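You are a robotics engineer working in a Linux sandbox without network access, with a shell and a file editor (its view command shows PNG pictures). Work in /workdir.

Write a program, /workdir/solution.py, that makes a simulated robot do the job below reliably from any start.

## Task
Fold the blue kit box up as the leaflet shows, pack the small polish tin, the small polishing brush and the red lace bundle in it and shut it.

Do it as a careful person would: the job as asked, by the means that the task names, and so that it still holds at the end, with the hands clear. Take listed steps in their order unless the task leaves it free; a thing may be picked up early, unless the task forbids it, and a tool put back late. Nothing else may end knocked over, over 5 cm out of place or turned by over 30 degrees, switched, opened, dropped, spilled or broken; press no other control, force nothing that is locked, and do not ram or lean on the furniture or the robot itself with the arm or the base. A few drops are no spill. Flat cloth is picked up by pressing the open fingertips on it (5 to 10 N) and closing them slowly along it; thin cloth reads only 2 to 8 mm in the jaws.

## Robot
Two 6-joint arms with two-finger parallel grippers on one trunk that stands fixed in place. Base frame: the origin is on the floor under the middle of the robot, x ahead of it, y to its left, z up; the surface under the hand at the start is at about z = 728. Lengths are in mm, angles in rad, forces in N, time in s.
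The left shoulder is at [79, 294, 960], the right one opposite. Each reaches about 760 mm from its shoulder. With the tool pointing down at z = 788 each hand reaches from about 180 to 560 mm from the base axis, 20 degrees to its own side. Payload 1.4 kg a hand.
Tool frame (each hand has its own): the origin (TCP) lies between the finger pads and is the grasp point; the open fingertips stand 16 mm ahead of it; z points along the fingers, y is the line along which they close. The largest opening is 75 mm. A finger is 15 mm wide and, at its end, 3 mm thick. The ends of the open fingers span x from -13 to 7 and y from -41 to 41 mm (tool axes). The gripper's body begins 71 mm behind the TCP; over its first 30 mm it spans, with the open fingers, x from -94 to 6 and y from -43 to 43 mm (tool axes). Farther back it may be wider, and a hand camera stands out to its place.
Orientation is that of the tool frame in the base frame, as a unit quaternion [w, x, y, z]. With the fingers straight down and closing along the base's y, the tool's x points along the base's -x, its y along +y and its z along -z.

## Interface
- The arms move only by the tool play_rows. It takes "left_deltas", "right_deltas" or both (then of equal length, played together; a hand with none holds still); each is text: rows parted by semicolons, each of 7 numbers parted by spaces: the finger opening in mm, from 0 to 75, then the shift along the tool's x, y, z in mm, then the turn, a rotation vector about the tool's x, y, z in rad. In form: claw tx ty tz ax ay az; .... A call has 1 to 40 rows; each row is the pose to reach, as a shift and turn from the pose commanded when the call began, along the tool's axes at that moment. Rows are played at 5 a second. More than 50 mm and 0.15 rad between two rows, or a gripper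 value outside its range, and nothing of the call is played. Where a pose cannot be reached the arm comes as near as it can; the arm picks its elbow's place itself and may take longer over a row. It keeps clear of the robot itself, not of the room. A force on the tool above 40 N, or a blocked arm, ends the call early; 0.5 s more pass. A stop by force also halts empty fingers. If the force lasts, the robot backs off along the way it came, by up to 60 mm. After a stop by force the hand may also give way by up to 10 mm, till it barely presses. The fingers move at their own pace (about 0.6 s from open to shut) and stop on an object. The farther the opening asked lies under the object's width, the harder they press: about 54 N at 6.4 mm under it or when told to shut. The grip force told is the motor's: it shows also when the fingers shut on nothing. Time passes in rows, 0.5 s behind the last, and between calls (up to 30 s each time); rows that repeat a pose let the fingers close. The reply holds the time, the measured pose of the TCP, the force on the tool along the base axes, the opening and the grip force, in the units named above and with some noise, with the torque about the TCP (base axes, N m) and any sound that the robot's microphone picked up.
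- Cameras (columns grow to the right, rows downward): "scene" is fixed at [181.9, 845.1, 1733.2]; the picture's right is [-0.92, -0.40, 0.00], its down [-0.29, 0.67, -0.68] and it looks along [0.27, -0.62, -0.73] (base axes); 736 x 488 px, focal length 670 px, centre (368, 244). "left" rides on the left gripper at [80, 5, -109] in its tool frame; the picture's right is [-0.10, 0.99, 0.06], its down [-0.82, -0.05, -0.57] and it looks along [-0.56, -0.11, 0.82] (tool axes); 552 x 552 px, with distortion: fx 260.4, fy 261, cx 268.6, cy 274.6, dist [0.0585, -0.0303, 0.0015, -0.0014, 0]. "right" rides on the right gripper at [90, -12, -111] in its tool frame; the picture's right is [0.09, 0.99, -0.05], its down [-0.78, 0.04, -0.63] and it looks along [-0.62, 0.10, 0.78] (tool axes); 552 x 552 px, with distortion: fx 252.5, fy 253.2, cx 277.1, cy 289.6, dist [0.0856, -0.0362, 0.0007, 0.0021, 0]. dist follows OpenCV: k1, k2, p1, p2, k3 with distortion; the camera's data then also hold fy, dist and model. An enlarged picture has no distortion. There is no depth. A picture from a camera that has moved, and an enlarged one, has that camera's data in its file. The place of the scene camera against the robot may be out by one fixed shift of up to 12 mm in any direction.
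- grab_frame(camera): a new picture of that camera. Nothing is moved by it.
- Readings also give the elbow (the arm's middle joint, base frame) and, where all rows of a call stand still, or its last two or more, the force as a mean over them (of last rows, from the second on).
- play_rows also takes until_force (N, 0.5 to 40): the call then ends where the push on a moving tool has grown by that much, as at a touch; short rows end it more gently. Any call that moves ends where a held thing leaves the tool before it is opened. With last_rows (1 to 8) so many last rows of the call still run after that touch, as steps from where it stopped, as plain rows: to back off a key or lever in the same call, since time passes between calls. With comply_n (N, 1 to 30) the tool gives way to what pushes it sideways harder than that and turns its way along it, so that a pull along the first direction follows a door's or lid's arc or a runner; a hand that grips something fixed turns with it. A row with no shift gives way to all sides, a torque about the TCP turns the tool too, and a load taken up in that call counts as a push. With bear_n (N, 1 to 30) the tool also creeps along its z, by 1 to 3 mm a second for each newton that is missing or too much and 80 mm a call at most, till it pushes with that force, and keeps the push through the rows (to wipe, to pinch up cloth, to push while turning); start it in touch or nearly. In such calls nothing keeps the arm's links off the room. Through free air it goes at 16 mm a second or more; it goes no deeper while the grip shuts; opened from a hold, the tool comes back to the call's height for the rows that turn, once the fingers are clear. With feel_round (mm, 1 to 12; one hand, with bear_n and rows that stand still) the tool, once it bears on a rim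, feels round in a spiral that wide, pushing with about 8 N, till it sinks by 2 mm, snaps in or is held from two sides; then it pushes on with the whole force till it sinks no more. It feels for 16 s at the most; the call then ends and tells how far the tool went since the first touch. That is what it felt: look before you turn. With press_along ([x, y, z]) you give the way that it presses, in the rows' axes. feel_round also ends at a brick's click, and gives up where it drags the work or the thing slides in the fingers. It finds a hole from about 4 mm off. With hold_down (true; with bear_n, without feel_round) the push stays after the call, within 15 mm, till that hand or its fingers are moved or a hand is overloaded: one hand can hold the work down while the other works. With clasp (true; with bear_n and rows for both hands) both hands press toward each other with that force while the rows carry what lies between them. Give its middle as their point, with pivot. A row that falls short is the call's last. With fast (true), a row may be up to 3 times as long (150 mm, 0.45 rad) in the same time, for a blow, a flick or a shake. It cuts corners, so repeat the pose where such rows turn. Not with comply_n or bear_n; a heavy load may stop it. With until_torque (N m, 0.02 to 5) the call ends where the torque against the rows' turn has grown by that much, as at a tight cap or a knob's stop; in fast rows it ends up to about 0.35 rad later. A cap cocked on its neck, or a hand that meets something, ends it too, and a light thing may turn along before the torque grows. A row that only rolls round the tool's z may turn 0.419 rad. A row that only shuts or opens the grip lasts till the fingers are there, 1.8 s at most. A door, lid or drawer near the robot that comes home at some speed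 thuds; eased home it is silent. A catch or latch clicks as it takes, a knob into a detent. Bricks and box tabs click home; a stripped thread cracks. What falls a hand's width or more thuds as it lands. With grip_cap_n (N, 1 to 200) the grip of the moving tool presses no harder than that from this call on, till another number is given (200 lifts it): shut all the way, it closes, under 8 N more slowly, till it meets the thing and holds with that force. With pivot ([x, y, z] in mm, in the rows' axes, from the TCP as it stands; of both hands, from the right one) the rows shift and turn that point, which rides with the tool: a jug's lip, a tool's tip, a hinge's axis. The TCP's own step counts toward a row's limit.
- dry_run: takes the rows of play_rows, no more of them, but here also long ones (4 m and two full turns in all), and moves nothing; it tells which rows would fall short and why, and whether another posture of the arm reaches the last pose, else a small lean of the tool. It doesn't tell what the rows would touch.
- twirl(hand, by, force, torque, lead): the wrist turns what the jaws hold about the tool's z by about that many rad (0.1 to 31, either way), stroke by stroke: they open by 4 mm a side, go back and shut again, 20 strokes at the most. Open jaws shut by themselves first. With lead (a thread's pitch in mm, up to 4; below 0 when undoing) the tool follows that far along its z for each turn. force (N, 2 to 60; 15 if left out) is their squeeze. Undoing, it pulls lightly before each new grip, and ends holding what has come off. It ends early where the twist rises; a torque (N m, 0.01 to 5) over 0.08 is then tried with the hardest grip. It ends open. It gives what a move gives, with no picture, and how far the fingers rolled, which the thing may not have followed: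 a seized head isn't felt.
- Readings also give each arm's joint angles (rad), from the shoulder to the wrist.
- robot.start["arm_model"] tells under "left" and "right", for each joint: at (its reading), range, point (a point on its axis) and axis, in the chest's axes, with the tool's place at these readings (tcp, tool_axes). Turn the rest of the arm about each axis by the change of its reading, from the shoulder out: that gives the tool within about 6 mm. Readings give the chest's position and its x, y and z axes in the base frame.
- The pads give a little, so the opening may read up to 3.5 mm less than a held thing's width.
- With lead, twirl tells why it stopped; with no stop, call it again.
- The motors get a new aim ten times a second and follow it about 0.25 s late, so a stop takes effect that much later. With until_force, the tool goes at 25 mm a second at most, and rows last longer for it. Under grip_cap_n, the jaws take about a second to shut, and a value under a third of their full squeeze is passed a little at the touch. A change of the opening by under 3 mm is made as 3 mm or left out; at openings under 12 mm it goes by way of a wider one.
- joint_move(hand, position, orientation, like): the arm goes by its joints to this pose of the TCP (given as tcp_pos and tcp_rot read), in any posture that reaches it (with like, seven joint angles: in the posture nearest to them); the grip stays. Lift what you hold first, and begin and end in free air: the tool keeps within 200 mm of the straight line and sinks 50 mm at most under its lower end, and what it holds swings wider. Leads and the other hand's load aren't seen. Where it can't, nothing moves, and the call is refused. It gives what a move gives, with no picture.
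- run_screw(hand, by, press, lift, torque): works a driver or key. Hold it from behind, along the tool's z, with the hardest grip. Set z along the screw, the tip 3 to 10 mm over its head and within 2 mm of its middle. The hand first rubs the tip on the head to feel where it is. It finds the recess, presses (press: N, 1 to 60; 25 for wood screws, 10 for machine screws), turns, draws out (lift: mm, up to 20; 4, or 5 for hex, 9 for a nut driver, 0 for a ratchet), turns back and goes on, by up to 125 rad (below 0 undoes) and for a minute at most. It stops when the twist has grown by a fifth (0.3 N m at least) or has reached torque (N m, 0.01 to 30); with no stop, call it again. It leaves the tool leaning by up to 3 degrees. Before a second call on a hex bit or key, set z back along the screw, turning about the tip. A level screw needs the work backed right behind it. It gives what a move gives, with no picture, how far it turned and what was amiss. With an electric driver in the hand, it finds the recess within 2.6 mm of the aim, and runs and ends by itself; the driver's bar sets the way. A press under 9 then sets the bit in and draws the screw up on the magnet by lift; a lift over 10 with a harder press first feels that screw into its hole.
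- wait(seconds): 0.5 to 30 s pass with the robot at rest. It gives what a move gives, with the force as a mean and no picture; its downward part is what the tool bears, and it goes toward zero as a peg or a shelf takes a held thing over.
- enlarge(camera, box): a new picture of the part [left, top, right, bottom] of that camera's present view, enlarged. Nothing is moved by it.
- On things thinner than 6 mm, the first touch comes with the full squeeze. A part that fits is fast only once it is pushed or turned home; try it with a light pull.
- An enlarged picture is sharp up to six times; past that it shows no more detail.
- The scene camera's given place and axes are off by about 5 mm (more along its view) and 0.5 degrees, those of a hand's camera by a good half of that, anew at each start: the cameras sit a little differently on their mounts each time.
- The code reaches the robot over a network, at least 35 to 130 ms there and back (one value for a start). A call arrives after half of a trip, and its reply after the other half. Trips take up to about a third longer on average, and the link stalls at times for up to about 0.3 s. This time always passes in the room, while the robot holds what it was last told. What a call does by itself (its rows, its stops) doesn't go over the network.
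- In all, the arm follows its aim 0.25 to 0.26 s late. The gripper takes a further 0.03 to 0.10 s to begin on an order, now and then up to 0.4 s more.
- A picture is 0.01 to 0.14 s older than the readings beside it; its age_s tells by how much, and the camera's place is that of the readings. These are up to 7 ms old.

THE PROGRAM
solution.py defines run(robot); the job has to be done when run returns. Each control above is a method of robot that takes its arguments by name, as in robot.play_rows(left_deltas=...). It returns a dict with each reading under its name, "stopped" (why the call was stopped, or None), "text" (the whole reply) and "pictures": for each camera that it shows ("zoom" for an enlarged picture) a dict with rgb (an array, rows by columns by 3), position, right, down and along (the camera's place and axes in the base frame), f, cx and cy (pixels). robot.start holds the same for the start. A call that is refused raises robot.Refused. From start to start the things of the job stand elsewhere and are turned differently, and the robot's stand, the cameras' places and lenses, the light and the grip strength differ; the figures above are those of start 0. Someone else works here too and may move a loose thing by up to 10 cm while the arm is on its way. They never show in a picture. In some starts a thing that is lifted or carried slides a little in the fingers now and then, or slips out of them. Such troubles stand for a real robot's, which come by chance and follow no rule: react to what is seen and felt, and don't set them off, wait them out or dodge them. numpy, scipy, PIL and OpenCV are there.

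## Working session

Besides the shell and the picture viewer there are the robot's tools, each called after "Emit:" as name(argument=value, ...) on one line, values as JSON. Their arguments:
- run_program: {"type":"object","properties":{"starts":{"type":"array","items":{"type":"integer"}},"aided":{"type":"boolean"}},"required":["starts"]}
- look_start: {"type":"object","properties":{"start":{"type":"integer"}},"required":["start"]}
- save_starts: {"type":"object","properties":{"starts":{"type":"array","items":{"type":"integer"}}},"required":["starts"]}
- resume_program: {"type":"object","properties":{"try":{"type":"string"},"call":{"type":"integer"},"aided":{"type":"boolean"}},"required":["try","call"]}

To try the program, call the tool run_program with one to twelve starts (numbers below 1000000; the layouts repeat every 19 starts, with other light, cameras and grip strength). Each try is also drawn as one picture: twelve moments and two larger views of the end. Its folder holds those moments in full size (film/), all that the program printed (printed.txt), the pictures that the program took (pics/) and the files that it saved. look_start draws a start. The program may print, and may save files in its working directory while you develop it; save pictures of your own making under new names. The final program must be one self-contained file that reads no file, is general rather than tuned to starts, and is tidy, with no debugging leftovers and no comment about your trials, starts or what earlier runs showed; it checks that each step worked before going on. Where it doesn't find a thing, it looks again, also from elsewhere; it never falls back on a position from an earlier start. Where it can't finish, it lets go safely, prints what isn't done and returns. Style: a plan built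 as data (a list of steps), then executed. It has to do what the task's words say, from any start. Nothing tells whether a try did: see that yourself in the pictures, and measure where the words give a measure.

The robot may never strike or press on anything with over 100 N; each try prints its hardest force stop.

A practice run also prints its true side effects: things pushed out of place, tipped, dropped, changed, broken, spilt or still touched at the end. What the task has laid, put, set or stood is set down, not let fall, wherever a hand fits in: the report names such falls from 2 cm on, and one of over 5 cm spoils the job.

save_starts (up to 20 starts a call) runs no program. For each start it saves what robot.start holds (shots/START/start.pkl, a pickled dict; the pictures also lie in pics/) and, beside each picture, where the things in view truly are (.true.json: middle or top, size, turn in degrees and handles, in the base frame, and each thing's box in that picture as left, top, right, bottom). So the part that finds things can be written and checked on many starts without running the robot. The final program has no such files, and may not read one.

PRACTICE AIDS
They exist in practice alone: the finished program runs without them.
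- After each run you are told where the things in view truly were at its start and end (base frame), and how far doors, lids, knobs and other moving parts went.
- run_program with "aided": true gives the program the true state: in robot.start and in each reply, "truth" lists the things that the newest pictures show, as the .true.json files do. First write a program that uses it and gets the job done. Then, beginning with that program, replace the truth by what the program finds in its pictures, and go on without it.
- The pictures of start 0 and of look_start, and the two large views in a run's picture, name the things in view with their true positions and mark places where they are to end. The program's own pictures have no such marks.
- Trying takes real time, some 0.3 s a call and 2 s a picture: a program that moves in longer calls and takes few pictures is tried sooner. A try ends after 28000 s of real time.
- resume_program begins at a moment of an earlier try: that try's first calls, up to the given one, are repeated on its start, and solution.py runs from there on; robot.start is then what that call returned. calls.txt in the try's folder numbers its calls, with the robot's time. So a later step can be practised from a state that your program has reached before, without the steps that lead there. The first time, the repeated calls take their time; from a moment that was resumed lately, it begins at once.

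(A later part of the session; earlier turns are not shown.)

Emit:
run_program(starts=[324,325,326,327,328,329,330,331])

```text
start 324: the program ran to its end; ended at 1226 s after 517 calls; force stops 0; side effects: none; picture: runs/098_start324/film.png
truly, at the start (base frame, mm): blue kit box middle [324.0, 42.0, 725.0], turned -97.0 degrees; small polish tin middle [360.0, 237.0, 733.0], turned -152.0 degrees; blue kit box inside top [326.0, 41.0, 726.0], turned -97.0 degrees; small polishing brush middle [595.0, 180.0, 734.0], turned -62.0 degrees; red lace bundle middle [331.0, -351.0, 732.0], turned 87.0 degrees; blue kit box left side middle [338.0, 160.0, 725.0], turned to 0.0 degrees (shut 90.0, open 0.0); blue kit box right back ear middle [398.0, -87.0, 725.0], turned to 0.0 degrees (shut 90.0, open 0.0); blue kit box right side middle [310.0, -77.0, 725.0], turned to 0.0 degrees (shut 90.0, open 0.0); blue kit box left back ear middle [426.0, 150.0, 725.0], turned to 0.0 degrees (shut 90.0, open 0.0); blue kit box left front ear middle [246.0, 170.0, 725.0], turned to -0.0 degrees (shut 90.0, open 0.0); blue kit box right lid wing middle [486.0, -87.0, 725.0], turned to 0.0 degrees (shut 90.0, open 0.0); blue kit box right front ear middle [219.0, -66.0, 725.0], turned to -0.0 degrees (shut 90.0, open 0.0); blue kit box back wall middle [413.0, 31.0, 725.0], turned to -0.0 degrees (shut 90.0, open 0.0); blue kit box left lid wing middle [511.0, 129.0, 725.0], turned to 0.0 degrees (shut 90.0, open 0.0); blue kit box front wall middle [235.0, 52.0, 725.0], turned to -0.0 degrees (shut 90.0, open 0.0); blue kit box wall top middle [210.0, 55.0, 725.0], turned to -0.0 degrees (shut 90.0, open 0.0)
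truly, at the end (base frame, mm): blue kit box middle [358.0, 14.0, 725.0], turned -90.0 degrees; blue kit box inside top [359.0, 14.0, 726.0], turned -90.0 degrees; shaped foam pad middle [258.0, -422.0, 728.0], turned -41.0 degrees; blue kit box left side middle [357.0, 111.0, 747.0], turned to 89.5 degrees (shut 90.0, open 0.0); blue kit box left lid wing middle [362.0, 103.0, 752.0], turned to 99.4 degrees (shut 90.0, open 0.0); small white sole middle [287.0, -551.0, 728.0], turned -14.0 degrees; blue kit box left front ear middle [294.0, 82.0, 747.0], turned to 89.6 degrees (shut 90.0, open 0.0); blue kit box right side middle [358.0, -82.0, 747.0], turned to 89.8 degrees (shut 90.0, open 0.0); blue kit box right lid wing middle [363.0, -76.0, 752.0], turned to 96.4 degrees (shut 90.0, open 0.0); blue kit box right front ear middle [295.0, -54.0, 747.0], turned to 89.6 degrees (shut 90.0, open 0.0); blue kit box wall top middle [294.0, 14.0, 770.0], turned to 87.7 degrees (shut 90.0, open 0.0); blue kit box lid middle [365.0, 14.0, 768.0], turned to 93.9 degrees (shut 90.0, open 0.0); blue kit box lid flap middle [302.0, 14.0, 749.0], turned to 85.7 degrees (shut 90.0, open 0.0); blue kit box inner wall middle [298.0, 14.0, 748.0], turned to 91.4 degrees (shut 90.0, open 0.0); blue kit box front wall middle [291.0, 14.0, 747.0], turned to 89.3 degrees (shut 90.0, open 0.0); blue kit box back wall middle [425.0, 15.0, 747.0], turned to 87.3 degrees (shut 90.0, open 0.0)
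truly, parts that move: blue kit box left side turns from 90 (shut) to 0 (open) degrees: 0 at the start, 0 to 146.4 on the way, 89.5 at the end; blue kit box right back ear turns from 90 (shut) to 0 (open) degrees: 0 at the start, -27.9 to 158.3 on the way, 89.4 at the end; blue kit box right side turns from 90 (shut) to 0 (open) degrees: 0 at the start, 0 to 146.4 on the way, 89.8 at the end; blue kit box left back ear turns from 90 (shut) to 0 (open) degrees: 0 at the start, -27.9 to 156.6 on the way, 89.4 at the end; blue kit box left front ear turns from 90 (shut) to 0 (open) degrees: -0 at the start, -27.9 to 151.6 on the way, 89.6 at the end; blue kit box right lid wing turns from 90 (shut) to 0 (open) degrees: 0 at the start, 0 to 166.9 on the way, 96.4 at the end; blue kit box right front ear turns from 90 (shut) to 0 (open) degrees: -0 at the start, -27.9 to 151.1 on the way, 89.6 at the end; blue kit box back wall turns from 90 (shut) to 0 (open) degrees: -0 at the start, -0.3 to 90.6 on the way, 87.3 at the end
The box is folded, packed and shut.

start 325: the program ran to its end; ended at 1327 s after 524 calls; force stops 0; side effects: none; picture: runs/098_start325/film.png
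truly, at the start (base frame, mm): blue kit box middle [401.0, -146.0, 736.0], turned -111.0 degrees; small polish tin middle [619.0, -14.0, 744.0], turned 15.0 degrees; blue kit box inside top [403.0, -146.0, 737.0], turned -111.0 degrees; small polishing brush middle [365.0, -393.0, 745.0], turned -65.0 degrees; red lace bundle middle [469.0, 147.0, 743.0], turned 63.0 degrees; blue kit box right back ear middle [441.0, -288.0, 736.0], turned to 0.0 degrees (shut 90.0, open 0.0); blue kit box right side middle [358.0, -257.0, 736.0], turned to 0.0 degrees (shut 90.0, open 0.0); blue kit box left front ear middle [359.0, -1.0, 736.0], turned to -0.0 degrees (shut 90.0, open 0.0); blue kit box right lid wing middle [526.0, -310.0, 736.0], turned to 0.0 degrees (shut 90.0, open 0.0); blue kit box right front ear middle [273.0, -223.0, 736.0], turned to -0.0 degrees (shut 90.0, open 0.0); blue kit box back wall middle [485.0, -178.0, 736.0], turned to -0.0 degrees (shut 90.0, open 0.0); blue kit box left side middle [444.0, -34.0, 736.0], turned to 0.0 degrees (shut 90.0, open 0.0); blue kit box inner wall middle [270.0, -95.0, 736.0], turned to -0.0 degrees (shut 90.0, open 0.0); blue kit box wall top middle [294.0, -104.0, 736.0], turned to -0.0 degrees (shut 90.0, open 0.0); blue kit box front wall middle [318.0, -113.0, 736.0], turned to -0.0 degrees (shut 90.0, open 0.0); shaped foam pad middle [386.0, -492.0, 739.0], turned 10.0 degrees
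truly, at the end (base frame, mm): blue kit box middle [390.0, 11.0, 736.0], turned -89.0 degrees; small polishing brush middle [393.0, -42.0, 748.0], turned 0.0 degrees; shaped foam pad middle [386.0, -492.0, 739.0], turned 10.0 degrees; blue kit box left side middle [389.0, 108.0, 758.0], turned to 89.6 degrees (shut 90.0, open 0.0); blue kit box left lid wing middle [393.0, 102.0, 766.0], turned to 95.0 degrees (shut 90.0, open 0.0); blue kit box left front ear middle [326.0, 78.0, 758.0], turned to 89.6 degrees (shut 90.0, open 0.0); blue kit box right side middle [392.0, -86.0, 758.0], turned to 89.4 degrees (shut 90.0, open 0.0); blue kit box right lid wing middle [396.0, -80.0, 766.0], turned to 92.9 degrees (shut 90.0, open 0.0); red lock pin middle [227.0, -616.0, 743.0], turned -97.0 degrees; blue kit box wall top middle [327.0, 10.0, 781.0], turned to 87.0 degrees (shut 90.0, open 0.0); blue kit box lid flap middle [335.0, 10.0, 766.0], turned to 88.1 degrees (shut 90.0, open 0.0); blue kit box lid middle [397.0, 11.0, 783.0], turned to 91.1 degrees (shut 90.0, open 0.0); blue kit box front wall middle [323.0, 10.0, 758.0], turned to 89.3 degrees (shut 90.0, open 0.0); blue kit box inner wall middle [330.0, 10.0, 759.0], turned to 92.0 degrees (shut 90.0, open 0.0); small white sole middle [389.0, -646.0, 739.0], turned -19.0 degrees; blue kit box back wall middle [458.0, 12.0, 758.0], turned to 87.0 degrees (shut 90.0, open 0.0)
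truly, parts that move: blue kit box right back ear turns from 90 (shut) to 0 (open) degrees: 0 at the start, -24.9 to 157.7 on the way, 89.3 at the end; blue kit box right side turns from 90 (shut) to 0 (open) degrees: 0 at the start, 0 to 145 on the way, 89.4 at the end; blue kit box left front ear turns from 90 (shut) to 0 (open) degrees: -0 at the start, -24.7 to 153.4 on the way, 89.6 at the end; blue kit box right lid wing turns from 90 (shut) to 0 (open) degrees: 0 at the start, 0 to 160 on the way, 92.9 at the end; blue kit box right front ear turns from 90 (shut) to 0 (open) degrees: -0 at the start, -24.9 to 152 on the way, 89.6 at the end; blue kit box back wall turns from 90 (shut) to 0 (open) degrees: -0 at the start, -0.2 to 90.6 on the way, 87 at the end; blue kit box left side turns from 90 (shut) to 0 (open) degrees: 0 at the start, 0 to 144.9 on the way, 89.6 at the end; blue kit box inner wall turns from 90 (shut) to 0 (open) degrees: -0 at the start, -0 to 109.3 on the way, 92 at the end
The box is folded, packed and shut.

start 326: the program ran to its end; ended at 1383 s after 628 calls; force stops 0; side effects: none; picture: runs/098_start326/film.png
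truly, at the start (base frame, mm): blue kit box middle [260.0, 155.0, 724.0], turned -75.0 degrees; small polish tin middle [292.0, 358.0, 732.0], turned -107.0 degrees; blue kit box inside top [262.0, 156.0, 725.0], turned -75.0 degrees; small polishing brush middle [301.0, -183.0, 733.0], turned -64.0 degrees; red lace bundle middle [550.0, 427.0, 731.0], turned -175.0 degrees; blue kit box right side middle [292.0, 40.0, 724.0], turned to 0.0 degrees (shut 90.0, open 0.0); blue kit box right front ear middle [203.0, 16.0, 724.0], turned to -0.0 degrees (shut 90.0, open 0.0); blue kit box right back ear middle [377.0, 64.0, 724.0], turned to 0.0 degrees (shut 90.0, open 0.0); blue kit box front wall middle [174.0, 132.0, 724.0], turned to -0.0 degrees (shut 90.0, open 0.0); blue kit box wall top middle [149.0, 125.0, 724.0], turned to -0.0 degrees (shut 90.0, open 0.0); blue kit box back wall middle [346.0, 179.0, 724.0], turned to -0.0 degrees (shut 90.0, open 0.0); blue kit box inner wall middle [125.0, 118.0, 724.0], turned to -0.0 degrees (shut 90.0, open 0.0); blue kit box left back ear middle [314.0, 294.0, 724.0], turned to 0.0 degrees (shut 90.0, open 0.0); blue kit box left lid wing middle [401.0, 307.0, 724.0], turned to 0.0 degrees (shut 90.0, open 0.0); blue kit box right lid wing middle [459.0, 97.0, 724.0], turned to 0.0 degrees (shut 90.0, open 0.0); blue kit box left side middle [229.0, 270.0, 724.0], turned to 0.0 degrees (shut 90.0, open 0.0)
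truly, at the end (base frame, mm): blue kit box middle [343.0, 18.0, 724.0], turned -88.0 degrees; blue kit box inside top [344.0, 18.0, 725.0], turned -88.0 degrees; red lock pin middle [255.0, -380.0, 731.0], turned -101.0 degrees; shaped foam pad middle [397.0, -260.0, 727.0], turned 13.0 degrees; small white sole middle [420.0, -374.0, 727.0], turned -10.0 degrees; blue kit box left side middle [340.0, 115.0, 746.0], turned to 89.6 degrees (shut 90.0, open 0.0); blue kit box left lid wing middle [345.0, 109.0, 752.0], turned to 93.7 degrees (shut 90.0, open 0.0); blue kit box right side middle [345.0, -79.0, 746.0], turned to 89.6 degrees (shut 90.0, open 0.0); blue kit box right lid wing middle [350.0, -73.0, 752.0], turned to 92.6 degrees (shut 90.0, open 0.0); cross beam middle [330.0, -592.0, 738.0], turned -85.0 degrees; blue kit box right front ear middle [281.0, -52.0, 747.0], turned to 89.6 degrees (shut 90.0, open 0.0); blue kit box wall top middle [279.0, 16.0, 769.0], turned to 88.7 degrees (shut 90.0, open 0.0); blue kit box lid middle [350.0, 18.0, 769.0], turned to 92.6 degrees (shut 90.0, open 0.0); blue kit box lid flap middle [288.0, 17.0, 751.0], turned to 86.9 degrees (shut 90.0, open 0.0); blue kit box front wall middle [276.0, 16.0, 746.0], turned to 89.3 degrees (shut 90.0, open 0.0); blue kit box back wall middle [410.0, 20.0, 746.0], turned to 87.2 degrees (shut 90.0, open 0.0)
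truly, parts that move: blue kit box right side turns from 90 (shut) to 0 (open) degrees: 0 at the start, 0 to 146.9 on the way, 89.6 at the end; blue kit box right front ear turns from 90 (shut) to 0 (open) degrees: -0 at the start, -29 to 150.8 on the way, 89.6 at the end; blue kit box right back ear turns from 90 (shut) to 0 (open) degrees: 0 at the start, -28.9 to 158.7 on the way, 89.4 at the end; blue kit box front wall turns from 90 (shut) to 0 (open) degrees: -0 at the start, -0 to 90.7 on the way, 89.3 at the end; blue kit box wall top turns from 90 (shut) to 0 (open) degrees: -0 at the start, -0 to 97.9 on the way, 88.7 at the end; blue kit box back wall turns from 90 (shut) to 0 (open) degrees: -0 at the start, -0.3 to 90.6 on the way, 87.2 at the end; blue kit box inner wall turns from 90 (shut) to 0 (open) degrees: -0 at the start, -0 to 108.3 on the way, 90.4 at the end; blue kit box left back ear turns from 90 (shut) to 0 (open) degrees: 0 at the start, -28.3 to 157.1 on the way, 89.4 at the end
The box is folded, packed and shut.

start 327: the program ran to its end; ended at 1357 s after 578 calls; force stops 0; side effects: none; picture: runs/098_start327/film.png
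truly, at the start (base frame, mm): blue kit box middle [452.0, -37.0, 729.0], turned -163.0 degrees; small polish tin middle [384.0, 229.0, 737.0], turned -152.0 degrees; blue kit box inside top [453.0, -39.0, 731.0], turned -163.0 degrees; small polishing brush middle [500.0, 252.0, 739.0], turned 15.0 degrees; red lace bundle middle [278.0, -240.0, 737.0], turned 34.0 degrees; blue kit box inner wall middle [412.0, 98.0, 729.0], turned to 0.0 degrees (shut 90.0, open 0.0); blue kit box wall top middle [419.0, 73.0, 729.0], turned to -0.0 degrees (shut 90.0, open 0.0); blue kit box front wall middle [427.0, 48.0, 729.0], turned to -0.0 degrees (shut 90.0, open 0.0); blue kit box right back ear middle [364.0, -156.0, 729.0], turned to 0.0 degrees (shut 90.0, open 0.0); blue kit box right front ear middle [312.0, 17.0, 729.0], turned to -0.0 degrees (shut 90.0, open 0.0); blue kit box right side middle [338.0, -71.0, 729.0], turned to 0.0 degrees (shut 90.0, open 0.0); blue kit box left front ear middle [540.0, 85.0, 729.0], turned to -0.0 degrees (shut 90.0, open 0.0); blue kit box right lid wing middle [398.0, -237.0, 729.0], turned to 0.0 degrees (shut 90.0, open 0.0); blue kit box back wall middle [478.0, -123.0, 729.0], turned to -0.0 degrees (shut 90.0, open 0.0); shaped foam pad middle [382.0, -323.0, 733.0], turned -44.0 degrees; blue kit box lid middle [502.0, -203.0, 729.0], turned to -0.0 degrees (shut 90.0, open 0.0)
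truly, at the end (base frame, mm): blue kit box middle [390.0, 20.0, 729.0], turned -89.0 degrees; blue kit box inside top [392.0, 20.0, 731.0], turned -89.0 degrees; shaped foam pad middle [382.0, -323.0, 733.0], turned -44.0 degrees; small white sole middle [429.0, -489.0, 733.0], turned 21.0 degrees; red lock pin middle [260.0, -527.0, 737.0], turned -98.0 degrees; blue kit box left side middle [389.0, 116.0, 752.0], turned to 89.7 degrees (shut 90.0, open 0.0); blue kit box left lid wing middle [394.0, 109.0, 756.0], turned to 100.4 degrees (shut 90.0, open 0.0); blue kit box left front ear middle [326.0, 87.0, 752.0], turned to 89.6 degrees (shut 90.0, open 0.0); blue kit box right side middle [392.0, -77.0, 752.0], turned to 89.7 degrees (shut 90.0, open 0.0); blue kit box right lid wing middle [396.0, -71.0, 756.0], turned to 94.5 degrees (shut 90.0, open 0.0); blue kit box wall top middle [327.0, 19.0, 775.0], turned to 86.1 degrees (shut 90.0, open 0.0); blue kit box front wall middle [323.0, 19.0, 752.0], turned to 89.3 degrees (shut 90.0, open 0.0); blue kit box inner wall middle [330.0, 19.0, 753.0], turned to 93.0 degrees (shut 90.0, open 0.0); blue kit box lid flap middle [335.0, 19.0, 753.0], turned to 85.4 degrees (shut 90.0, open 0.0); blue kit box lid middle [397.0, 20.0, 773.0], turned to 94.2 degrees (shut 90.0, open 0.0); blue kit box back wall middle [458.0, 21.0, 752.0], turned to 87.3 degrees (shut 90.0, open 0.0)
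truly, parts that move: blue kit box inner wall turns from 90 (shut) to 0 (open) degrees: 0 at the start, 0 to 109.8 on the way, 93 at the end; blue kit box wall top turns from 90 (shut) to 0 (open) degrees: -0 at the start, -0 to 98.6 on the way, 86.1 at the end; blue kit box front wall turns from 90 (shut) to 0 (open) degrees: -0 at the start, -0 to 90.8 on the way, 89.3 at the end; blue kit box right back ear turns from 90 (shut) to 0 (open) degrees: 0 at the start, -23.7 to 157.7 on the way, 89.4 at the end; blue kit box right front ear turns from 90 (shut) to 0 (open) degrees: -0 at the start, -23.8 to 155.9 on the way, 89.6 at the end; blue kit box right side turns from 90 (shut) to 0 (open) degrees: 0 at the start, 0 to 144.6 on the way, 89.7 at the end; blue kit box left front ear turns from 90 (shut) to 0 (open) degrees: -0 at the start, -24.6 to 152.4 on the way, 89.6 at the end; blue kit box right lid wing turns from 90 (shut) to 0 (open) degrees: 0 at the start, 0 to 163.4 on the way, 94.5 at the end
set the polishing brush out of the way: the polishing brush is not between the fingers
The box is folded, packed and shut.

start 328: the program ran to its end; ended at 1260 s after 510 calls; force stops 0; side effects: none; picture: runs/098_start328/film.png
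truly, at the start (base frame, mm): blue kit box middle [482.0, 106.0, 730.0], turned -16.0 degrees; small polish tin middle [364.0, 406.0, 738.0], turned -130.0 degrees; blue kit box inside top [483.0, 108.0, 731.0], turned -16.0 degrees; small polishing brush middle [459.0, 476.0, 739.0], turned 10.0 degrees; red lace bundle middle [356.0, -141.0, 737.0], turned -4.0 degrees; blue kit box left front ear middle [343.0, 50.0, 730.0], turned to -0.0 degrees (shut 90.0, open 0.0); blue kit box left side middle [367.0, 138.0, 730.0], turned to 0.0 degrees (shut 90.0, open 0.0); blue kit box inner wall middle [444.0, -29.0, 730.0], turned to 0.0 degrees (shut 90.0, open 0.0); blue kit box wall top middle [451.0, -4.0, 730.0], turned to -0.0 degrees (shut 90.0, open 0.0); blue kit box front wall middle [458.0, 20.0, 730.0], turned to -0.0 degrees (shut 90.0, open 0.0); blue kit box left back ear middle [391.0, 224.0, 730.0], turned to 0.0 degrees (shut 90.0, open 0.0); shaped foam pad middle [473.0, -217.0, 733.0], turned 21.0 degrees; blue kit box right front ear middle [572.0, -14.0, 730.0], turned to -0.0 degrees (shut 90.0, open 0.0); blue kit box back wall middle [506.0, 192.0, 730.0], turned to -0.0 degrees (shut 90.0, open 0.0); blue kit box right side middle [597.0, 74.0, 730.0], turned to 0.0 degrees (shut 90.0, open 0.0); red lock pin middle [392.0, -337.0, 737.0], turned -120.0 degrees
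truly, at the end (base frame, mm): blue kit box middle [390.0, 20.0, 730.0], turned -89.0 degrees; blue kit box inside top [392.0, 20.0, 731.0], turned -89.0 degrees; red lock pin middle [392.0, -337.0, 737.0], turned -120.0 degrees; shaped foam pad middle [473.0, -217.0, 733.0], turned 21.0 degrees; blue kit box left side middle [389.0, 117.0, 752.0], turned to 89.6 degrees (shut 90.0, open 0.0); blue kit box left lid wing middle [393.0, 109.0, 757.0], turned to 99.6 degrees (shut 90.0, open 0.0); blue kit box left front ear middle [326.0, 87.0, 752.0], turned to 89.6 degrees (shut 90.0, open 0.0); small white sole middle [555.0, -327.0, 733.0], turned 29.0 degrees; blue kit box right side middle [392.0, -77.0, 752.0], turned to 89.8 degrees (shut 90.0, open 0.0); blue kit box right lid wing middle [397.0, -71.0, 757.0], turned to 93.0 degrees (shut 90.0, open 0.0); cross beam middle [390.0, -585.0, 744.0], turned -71.0 degrees; blue kit box wall top middle [327.0, 19.0, 775.0], turned to 88.2 degrees (shut 90.0, open 0.0); blue kit box lid flap middle [335.0, 19.0, 755.0], turned to 86.2 degrees (shut 90.0, open 0.0); blue kit box front wall middle [324.0, 19.0, 752.0], turned to 89.3 degrees (shut 90.0, open 0.0); blue kit box lid middle [398.0, 20.0, 774.0], turned to 93.4 degrees (shut 90.0, open 0.0); blue kit box back wall middle [458.0, 21.0, 752.0], turned to 87.2 degrees (shut 90.0, open 0.0)
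truly, parts that move: blue kit box left front ear turns from 90 (shut) to 0 (open) degrees: -0 at the start, -21.7 to 155.6 on the way, 89.6 at the end; blue kit box left side turns from 90 (shut) to 0 (open) degrees: 0 at the start, 0 to 143.8 on the way, 89.6 at the end; blue kit box inner wall turns from 90 (shut) to 0 (open) degrees: 0 at the start, 0 to 108.8 on the way, 90.9 at the end; blue kit box wall top turns from 90 (shut) to 0 (open) degrees: -0 at the start, -0 to 98.6 on the way, 88.2 at the end; blue kit box front wall turns from 90 (shut) to 0 (open) degrees: -0 at the start, -0.1 to 90.9 on the way, 89.3 at the end; blue kit box left back ear turns from 90 (shut) to 0 (open) degrees: 0 at the start, -21.7 to 156.3 on the way, 89.4 at the end; blue kit box right front ear turns from 90 (shut) to 0 (open) degrees: -0 at the start, -25.7 to 153.8 on the way, 89.6 at the end; blue kit box back wall turns from 90 (shut) to 0 (open) degrees: -0 at the start, -0.3 to 90.6 on the way, 87.2 at the end
The box is folded, packed and shut.

start 329: the program ran to its end; ended at 1151 s after 485 calls; force stops 0; side effects: none; picture: runs/098_start329/film.png
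truly, at the start (base frame, mm): blue kit box middle [394.0, 36.0, 741.0], turned -90.0 degrees; small polish tin middle [453.0, 265.0, 749.0], turned 18.0 degrees; blue kit box inside top [396.0, 36.0, 742.0], turned -90.0 degrees; small polishing brush middle [353.0, 343.0, 750.0], turned 163.0 degrees; red lace bundle middle [319.0, -270.0, 748.0], turned -14.0 degrees; blue kit box right front ear middle [302.0, -83.0, 741.0], turned to -0.0 degrees (shut 90.0, open 0.0); blue kit box wall top middle [279.0, 36.0, 741.0], turned to -0.0 degrees (shut 90.0, open 0.0); blue kit box inner wall middle [254.0, 37.0, 741.0], turned to 0.0 degrees (shut 90.0, open 0.0); blue kit box front wall middle [305.0, 36.0, 741.0], turned to -0.0 degrees (shut 90.0, open 0.0); blue kit box left front ear middle [303.0, 155.0, 741.0], turned to -0.0 degrees (shut 90.0, open 0.0); blue kit box right side middle [393.0, -84.0, 741.0], turned to 0.0 degrees (shut 90.0, open 0.0); blue kit box left side middle [395.0, 155.0, 741.0], turned to 0.0 degrees (shut 90.0, open 0.0); blue kit box left back ear middle [484.0, 154.0, 741.0], turned to 0.0 degrees (shut 90.0, open 0.0); blue kit box right back ear middle [482.0, -84.0, 741.0], turned to 0.0 degrees (shut 90.0, open 0.0); blue kit box back wall middle [483.0, 35.0, 741.0], turned to -0.0 degrees (shut 90.0, open 0.0); blue kit box left lid wing middle [571.0, 143.0, 741.0], turned to 0.0 degrees (shut 90.0, open 0.0)
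truly, at the end (base frame, mm): blue kit box middle [381.0, 12.0, 741.0], turned -90.0 degrees; blue kit box inside top [382.0, 12.0, 742.0], turned -90.0 degrees; shaped foam pad middle [396.0, -389.0, 744.0], turned 15.0 degrees; red lock pin middle [261.0, -484.0, 748.0], turned -137.0 degrees; small white sole middle [404.0, -480.0, 744.0], turned 8.0 degrees; blue kit box left side middle [381.0, 109.0, 763.0], turned to 89.7 degrees (shut 90.0, open 0.0); blue kit box left lid wing middle [386.0, 102.0, 769.0], turned to 97.8 degrees (shut 90.0, open 0.0); blue kit box left front ear middle [318.0, 81.0, 763.0], turned to 89.6 degrees (shut 90.0, open 0.0); blue kit box right side middle [380.0, -85.0, 763.0], turned to 89.3 degrees (shut 90.0, open 0.0); blue kit box right lid wing middle [384.0, -79.0, 768.0], turned to 93.8 degrees (shut 90.0, open 0.0); blue kit box right front ear middle [317.0, -56.0, 764.0], turned to 89.6 degrees (shut 90.0, open 0.0); blue kit box wall top middle [317.0, 13.0, 786.0], turned to 85.7 degrees (shut 90.0, open 0.0); blue kit box lid flap middle [325.0, 13.0, 766.0], turned to 86.3 degrees (shut 90.0, open 0.0); blue kit box front wall middle [314.0, 13.0, 763.0], turned to 89.3 degrees (shut 90.0, open 0.0); blue kit box inner wall middle [321.0, 13.0, 764.0], turned to 93.3 degrees (shut 90.0, open 0.0); blue kit box lid middle [388.0, 12.0, 785.0], turned to 93.2 degrees (shut 90.0, open 0.0)
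truly, parts that move: blue kit box right front ear turns from 90 (shut) to 0 (open) degrees: -0 at the start, -26.4 to 154.4 on the way, 89.6 at the end; blue kit box wall top turns from 90 (shut) to 0 (open) degrees: -0 at the start, -0 to 97.9 on the way, 85.7 at the end; blue kit box inner wall turns from 90 (shut) to 0 (open) degrees: 0 at the start, 0 to 109.1 on the way, 93.3 at the end; blue kit box front wall turns from 90 (shut) to 0 (open) degrees: -0 at the start, -0 to 90.7 on the way, 89.3 at the end; blue kit box left front ear turns from 90 (shut) to 0 (open) degrees: -0 at the start, -25.5 to 150.5 on the way, 89.6 at the end; blue kit box right side turns from 90 (shut) to 0 (open) degrees: 0 at the start, 0 to 145.6 on the way, 89.3 at the end; blue kit box left side turns from 90 (shut) to 0 (open) degrees: 0 at the start, 0 to 145.2 on the way, 89.7 at the end; blue kit box left back ear turns from 90 (shut) to 0 (open) degrees: 0 at the start, -25.5 to 155.5 on the way, 89.4 at the end
The box is folded, packed and shut.

start 330: the program ran to its end; ended at 1252 s after 494 calls; force stops 0; side effects: none; picture: runs/098_start330/film.png
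truly, at the start (base frame, mm): blue kit box middle [466.0, 59.0, 731.0], turned -72.0 degrees; small polish tin middle [638.0, 356.0, 739.0], turned -72.0 degrees; blue kit box inside top [467.0, 59.0, 732.0], turned -72.0 degrees; small polishing brush middle [454.0, -175.0, 740.0], turned 159.0 degrees; red lace bundle middle [339.0, 299.0, 738.0], turned -111.0 degrees; blue kit box left front ear middle [341.0, 143.0, 731.0], turned to -0.0 degrees (shut 90.0, open 0.0); blue kit box left side middle [428.0, 172.0, 731.0], turned to 0.0 degrees (shut 90.0, open 0.0); blue kit box inner wall middle [332.0, 14.0, 731.0], turned to 0.0 degrees (shut 90.0, open 0.0); blue kit box wall top middle [356.0, 22.0, 731.0], turned to -0.0 degrees (shut 90.0, open 0.0); blue kit box front wall middle [381.0, 31.0, 731.0], turned to -0.0 degrees (shut 90.0, open 0.0); blue kit box left back ear middle [512.0, 200.0, 731.0], turned to 0.0 degrees (shut 90.0, open 0.0); blue kit box right front ear middle [416.0, -83.0, 731.0], turned to -0.0 degrees (shut 90.0, open 0.0); blue kit box right side middle [503.0, -54.0, 731.0], turned to 0.0 degrees (shut 90.0, open 0.0); blue kit box back wall middle [550.0, 87.0, 731.0], turned to -0.0 degrees (shut 90.0, open 0.0); blue kit box left lid wing middle [598.0, 218.0, 731.0], turned to 0.0 degrees (shut 90.0, open 0.0); shaped foam pad middle [455.0, -277.0, 734.0], turned -39.0 degrees
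truly, at the end (base frame, mm): blue kit box middle [390.0, 5.0, 731.0], turned -89.0 degrees; blue kit box inside top [392.0, 5.0, 732.0], turned -89.0 degrees; red lock pin middle [335.0, -389.0, 738.0], turned -135.0 degrees; shaped foam pad middle [455.0, -277.0, 734.0], turned -39.0 degrees; blue kit box left side middle [388.0, 101.0, 753.0], turned to 89.5 degrees (shut 90.0, open 0.0); blue kit box left lid wing middle [393.0, 96.0, 757.0], turned to 91.0 degrees (shut 90.0, open 0.0); blue kit box right side middle [392.0, -92.0, 753.0], turned to 89.5 degrees (shut 90.0, open 0.0); blue kit box left front ear middle [325.0, 71.0, 753.0], turned to 89.6 degrees (shut 90.0, open 0.0); blue kit box right lid wing middle [397.0, -86.0, 757.0], turned to 93.6 degrees (shut 90.0, open 0.0); small white sole middle [550.0, -389.0, 734.0], turned 15.0 degrees; cross beam middle [369.0, -609.0, 745.0], turned -120.0 degrees; blue kit box wall top middle [326.0, 3.0, 776.0], turned to 88.9 degrees (shut 90.0, open 0.0); blue kit box front wall middle [323.0, 3.0, 753.0], turned to 89.3 degrees (shut 90.0, open 0.0); blue kit box lid flap middle [335.0, 3.0, 755.0], turned to 85.5 degrees (shut 90.0, open 0.0); blue kit box lid middle [397.0, 5.0, 774.0], turned to 94.0 degrees (shut 90.0, open 0.0); blue kit box back wall middle [458.0, 6.0, 753.0], turned to 87.3 degrees (shut 90.0, open 0.0)
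truly, parts that move: blue kit box left front ear turns from 90 (shut) to 0 (open) degrees: -0 at the start, -27.9 to 151.9 on the way, 89.6 at the end; blue kit box left side turns from 90 (shut) to 0 (open) degrees: 0 at the start, 0 to 146.6 on the way, 89.5 at the end; blue kit box inner wall turns from 90 (shut) to 0 (open) degrees: 0 at the start, 0 to 107.6 on the way, 90.2 at the end; blue kit box wall top turns from 90 (shut) to 0 (open) degrees: -0 at the start, -0 to 98.6 on the way, 88.9 at the end; blue kit box front wall turns from 90 (shut) to 0 (open) degrees: -0 at the start, -0 to 90.7 on the way, 89.3 at the end; blue kit box left back ear turns from 90 (shut) to 0 (open) degrees: 0 at the start, -27.9 to 157.1 on the way, 89.4 at the end; blue kit box right front ear turns from 90 (shut) to 0 (open) degrees: -0 at the start, -23.7 to 152.8 on the way, 89.6 at the end; blue kit box right side turns from 90 (shut) to 0 (open) degrees: 0 at the start, 0 to 144.5 on the way, 89.5 at the end
The box is folded, packed and shut.

start 331: the program ran to its end; ended at 1192 s after 494 calls; force stops 0; side effects: none; picture: runs/098_start331/film.png
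truly, at the start (base frame, mm): blue kit box middle [427.0, 87.0, 726.0], turned -120.0 degrees; small polish tin middle [458.0, 282.0, 734.0], turned 156.0 degrees; blue kit box inside top [428.0, 86.0, 727.0], turned -120.0 degrees; small polishing brush middle [325.0, 318.0, 735.0], turned -53.0 degrees; red lace bundle middle [453.0, -207.0, 733.0], turned -102.0 degrees; blue kit box right front ear middle [288.0, 29.0, 726.0], turned to -0.0 degrees (shut 90.0, open 0.0); blue kit box right side middle [368.0, -16.0, 726.0], turned to 0.0 degrees (shut 90.0, open 0.0); blue kit box inner wall middle [305.0, 157.0, 726.0], turned to 0.0 degrees (shut 90.0, open 0.0); blue kit box left front ear middle [407.0, 236.0, 726.0], turned to -0.0 degrees (shut 90.0, open 0.0); blue kit box wall top middle [327.0, 144.0, 726.0], turned to -0.0 degrees (shut 90.0, open 0.0); blue kit box right back ear middle [445.0, -60.0, 726.0], turned to 0.0 degrees (shut 90.0, open 0.0); blue kit box front wall middle [350.0, 131.0, 726.0], turned to -0.0 degrees (shut 90.0, open 0.0); blue kit box left side middle [486.0, 190.0, 726.0], turned to 0.0 degrees (shut 90.0, open 0.0); blue kit box back wall middle [504.0, 42.0, 726.0], turned to -0.0 degrees (shut 90.0, open 0.0); blue kit box right lid wing middle [525.0, -95.0, 726.0], turned to 0.0 degrees (shut 90.0, open 0.0); blue kit box left back ear middle [563.0, 146.0, 726.0], turned to 0.0 degrees (shut 90.0, open 0.0)
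truly, at the end (base frame, mm): blue kit box middle [398.0, 8.0, 726.0], turned -91.0 degrees; shaped foam pad middle [452.0, -323.0, 729.0], turned 28.0 degrees; small white sole middle [439.0, -438.0, 729.0], turned 30.0 degrees; blue kit box left side middle [399.0, 105.0, 749.0], turned to 89.4 degrees (shut 90.0, open 0.0); blue kit box left lid wing middle [403.0, 98.0, 753.0], turned to 99.2 degrees (shut 90.0, open 0.0); red lock pin middle [369.0, -552.0, 733.0], turned -59.0 degrees; blue kit box left front ear middle [335.0, 77.0, 749.0], turned to 89.6 degrees (shut 90.0, open 0.0); blue kit box right side middle [397.0, -88.0, 749.0], turned to 89.7 degrees (shut 90.0, open 0.0); blue kit box right lid wing middle [401.0, -81.0, 753.0], turned to 97.4 degrees (shut 90.0, open 0.0); blue kit box wall top middle [334.0, 9.0, 771.0], turned to 87.8 degrees (shut 90.0, open 0.0); blue kit box front wall middle [331.0, 9.0, 749.0], turned to 89.3 degrees (shut 90.0, open 0.0); blue kit box lid flap middle [342.0, 9.0, 750.0], turned to 85.8 degrees (shut 90.0, open 0.0); blue kit box inner wall middle [338.0, 9.0, 749.0], turned to 91.3 degrees (shut 90.0, open 0.0); blue kit box lid middle [405.0, 8.0, 770.0], turned to 93.8 degrees (shut 90.0, open 0.0); blue kit box back wall middle [465.0, 8.0, 749.0], turned to 87.3 degrees (shut 90.0, open 0.0); cross beam middle [413.0, -673.0, 740.0], turned -89.0 degrees
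truly, parts that move: blue kit box right front ear turns from 90 (shut) to 0 (open) degrees: -0 at the start, -28.9 to 154.6 on the way, 89.6 at the end; blue kit box right side turns from 90 (shut) to 0 (open) degrees: 0 at the start, 0 to 146.8 on the way, 89.7 at the end; blue kit box inner wall turns from 90 (shut) to 0 (open) degrees: 0 at the start, 0 to 108.8 on the way, 91.3 at the end; blue kit box left front ear turns from 90 (shut) to 0 (open) degrees: -0 at the start, -27.8 to 151 on the way, 89.6 at the end; blue kit box wall top turns from 90 (shut) to 0 (open) degrees: -0 at the start, -0 to 98 on the way, 87.8 at the end; blue kit box right back ear turns from 90 (shut) to 0 (open) degrees: 0 at the start, -28.8 to 158.7 on the way, 89.4 at the end; blue kit box front wall turns from 90 (shut) to 0 (open) degrees: -0 at the start, -0 to 90.7 on the way, 89.3 at the end; blue kit box left side turns from 90 (shut) to 0 (open) degrees: 0 at the start, 0 to 146 on the way, 89.4 at the end
The box is folded, packed and shut.
```

View /workdir/runs/098_start325/film.png

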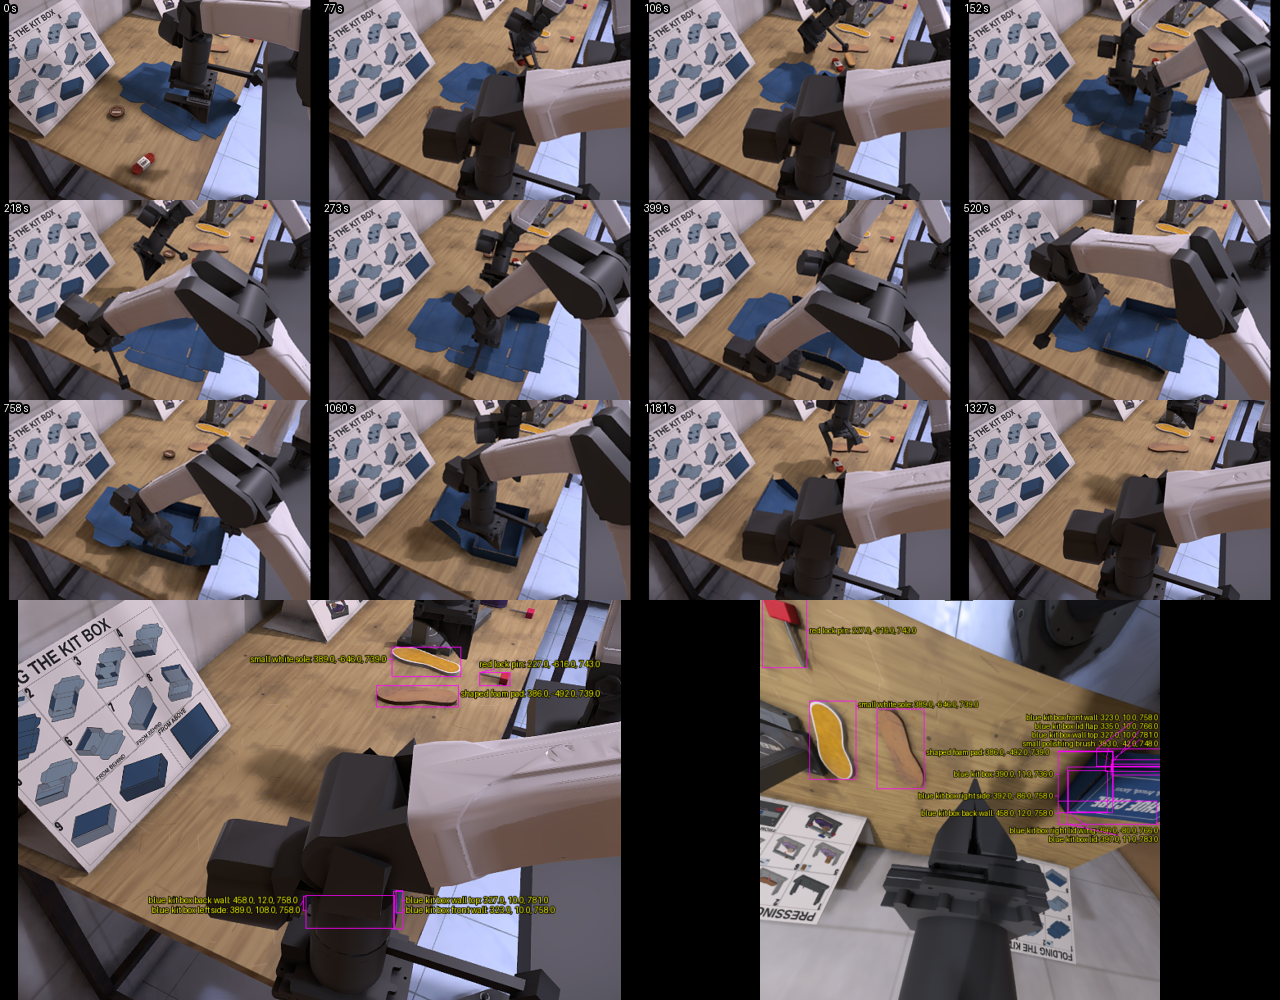

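```bash
cd /workdir; ls runs/098_start325/film runs/098_start325/pics | tail -40 | tr '\n' ' '
```

```text
472_left.json 472_left.png 473_right.json 473_right.png 475_right.json 475_right.png 489_left.json 489_left.png 490_right.json 490_right.png 492_left.json 492_left.png 493_right.json 493_right.png 495_left.json 495_left.png 496_right.json 496_right.png 498_left.json 498_left.png 499_right.json 499_right.png 502_right.json 502_right.png 516_left.json 516_left.png 517_right.json 517_right.png 519_left.json 519_left.png 520_right.json 520_right.png 571_left.json 571_left.png 572_right.json 572_right.png 574_left.json 574_left.png 575_right.json 575_right.png 
```

```bash
cd /workdir && cat > dev/ends.py <<'EOF'
import sys,glob,cv2,numpy as np
rows=[]
for d in sorted(glob.glob('/workdir/runs/%s_start*'%sys.argv[1])):
    f=sorted(glob.glob(d+'/pics/*_right.png'),key=lambda p:int(p.split('/')[-1].split('_')[0]))
    ims=[cv2.resize(cv2.imread(p)[0:400,40:520],(360,300)) for p in (f[-3],f[-1])]
    im=np.hstack(ims); im=(255*(im/255.)**.7).astype(np.uint8); cv2.putText(im,d[-3:],(5,25),0,.8,(0,255,255),2); rows.append(im)
if len(rows)%2: rows.append(rows[0]*0)
cv2.imwrite('/workdir/pics/ends_%s.png'%sys.argv[1],np.vstack([np.hstack(rows[i:i+2]) for i in range(0,len(rows),2)]))
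EOF
python3 dev/ends.py 098
```

```text
(no output)
```

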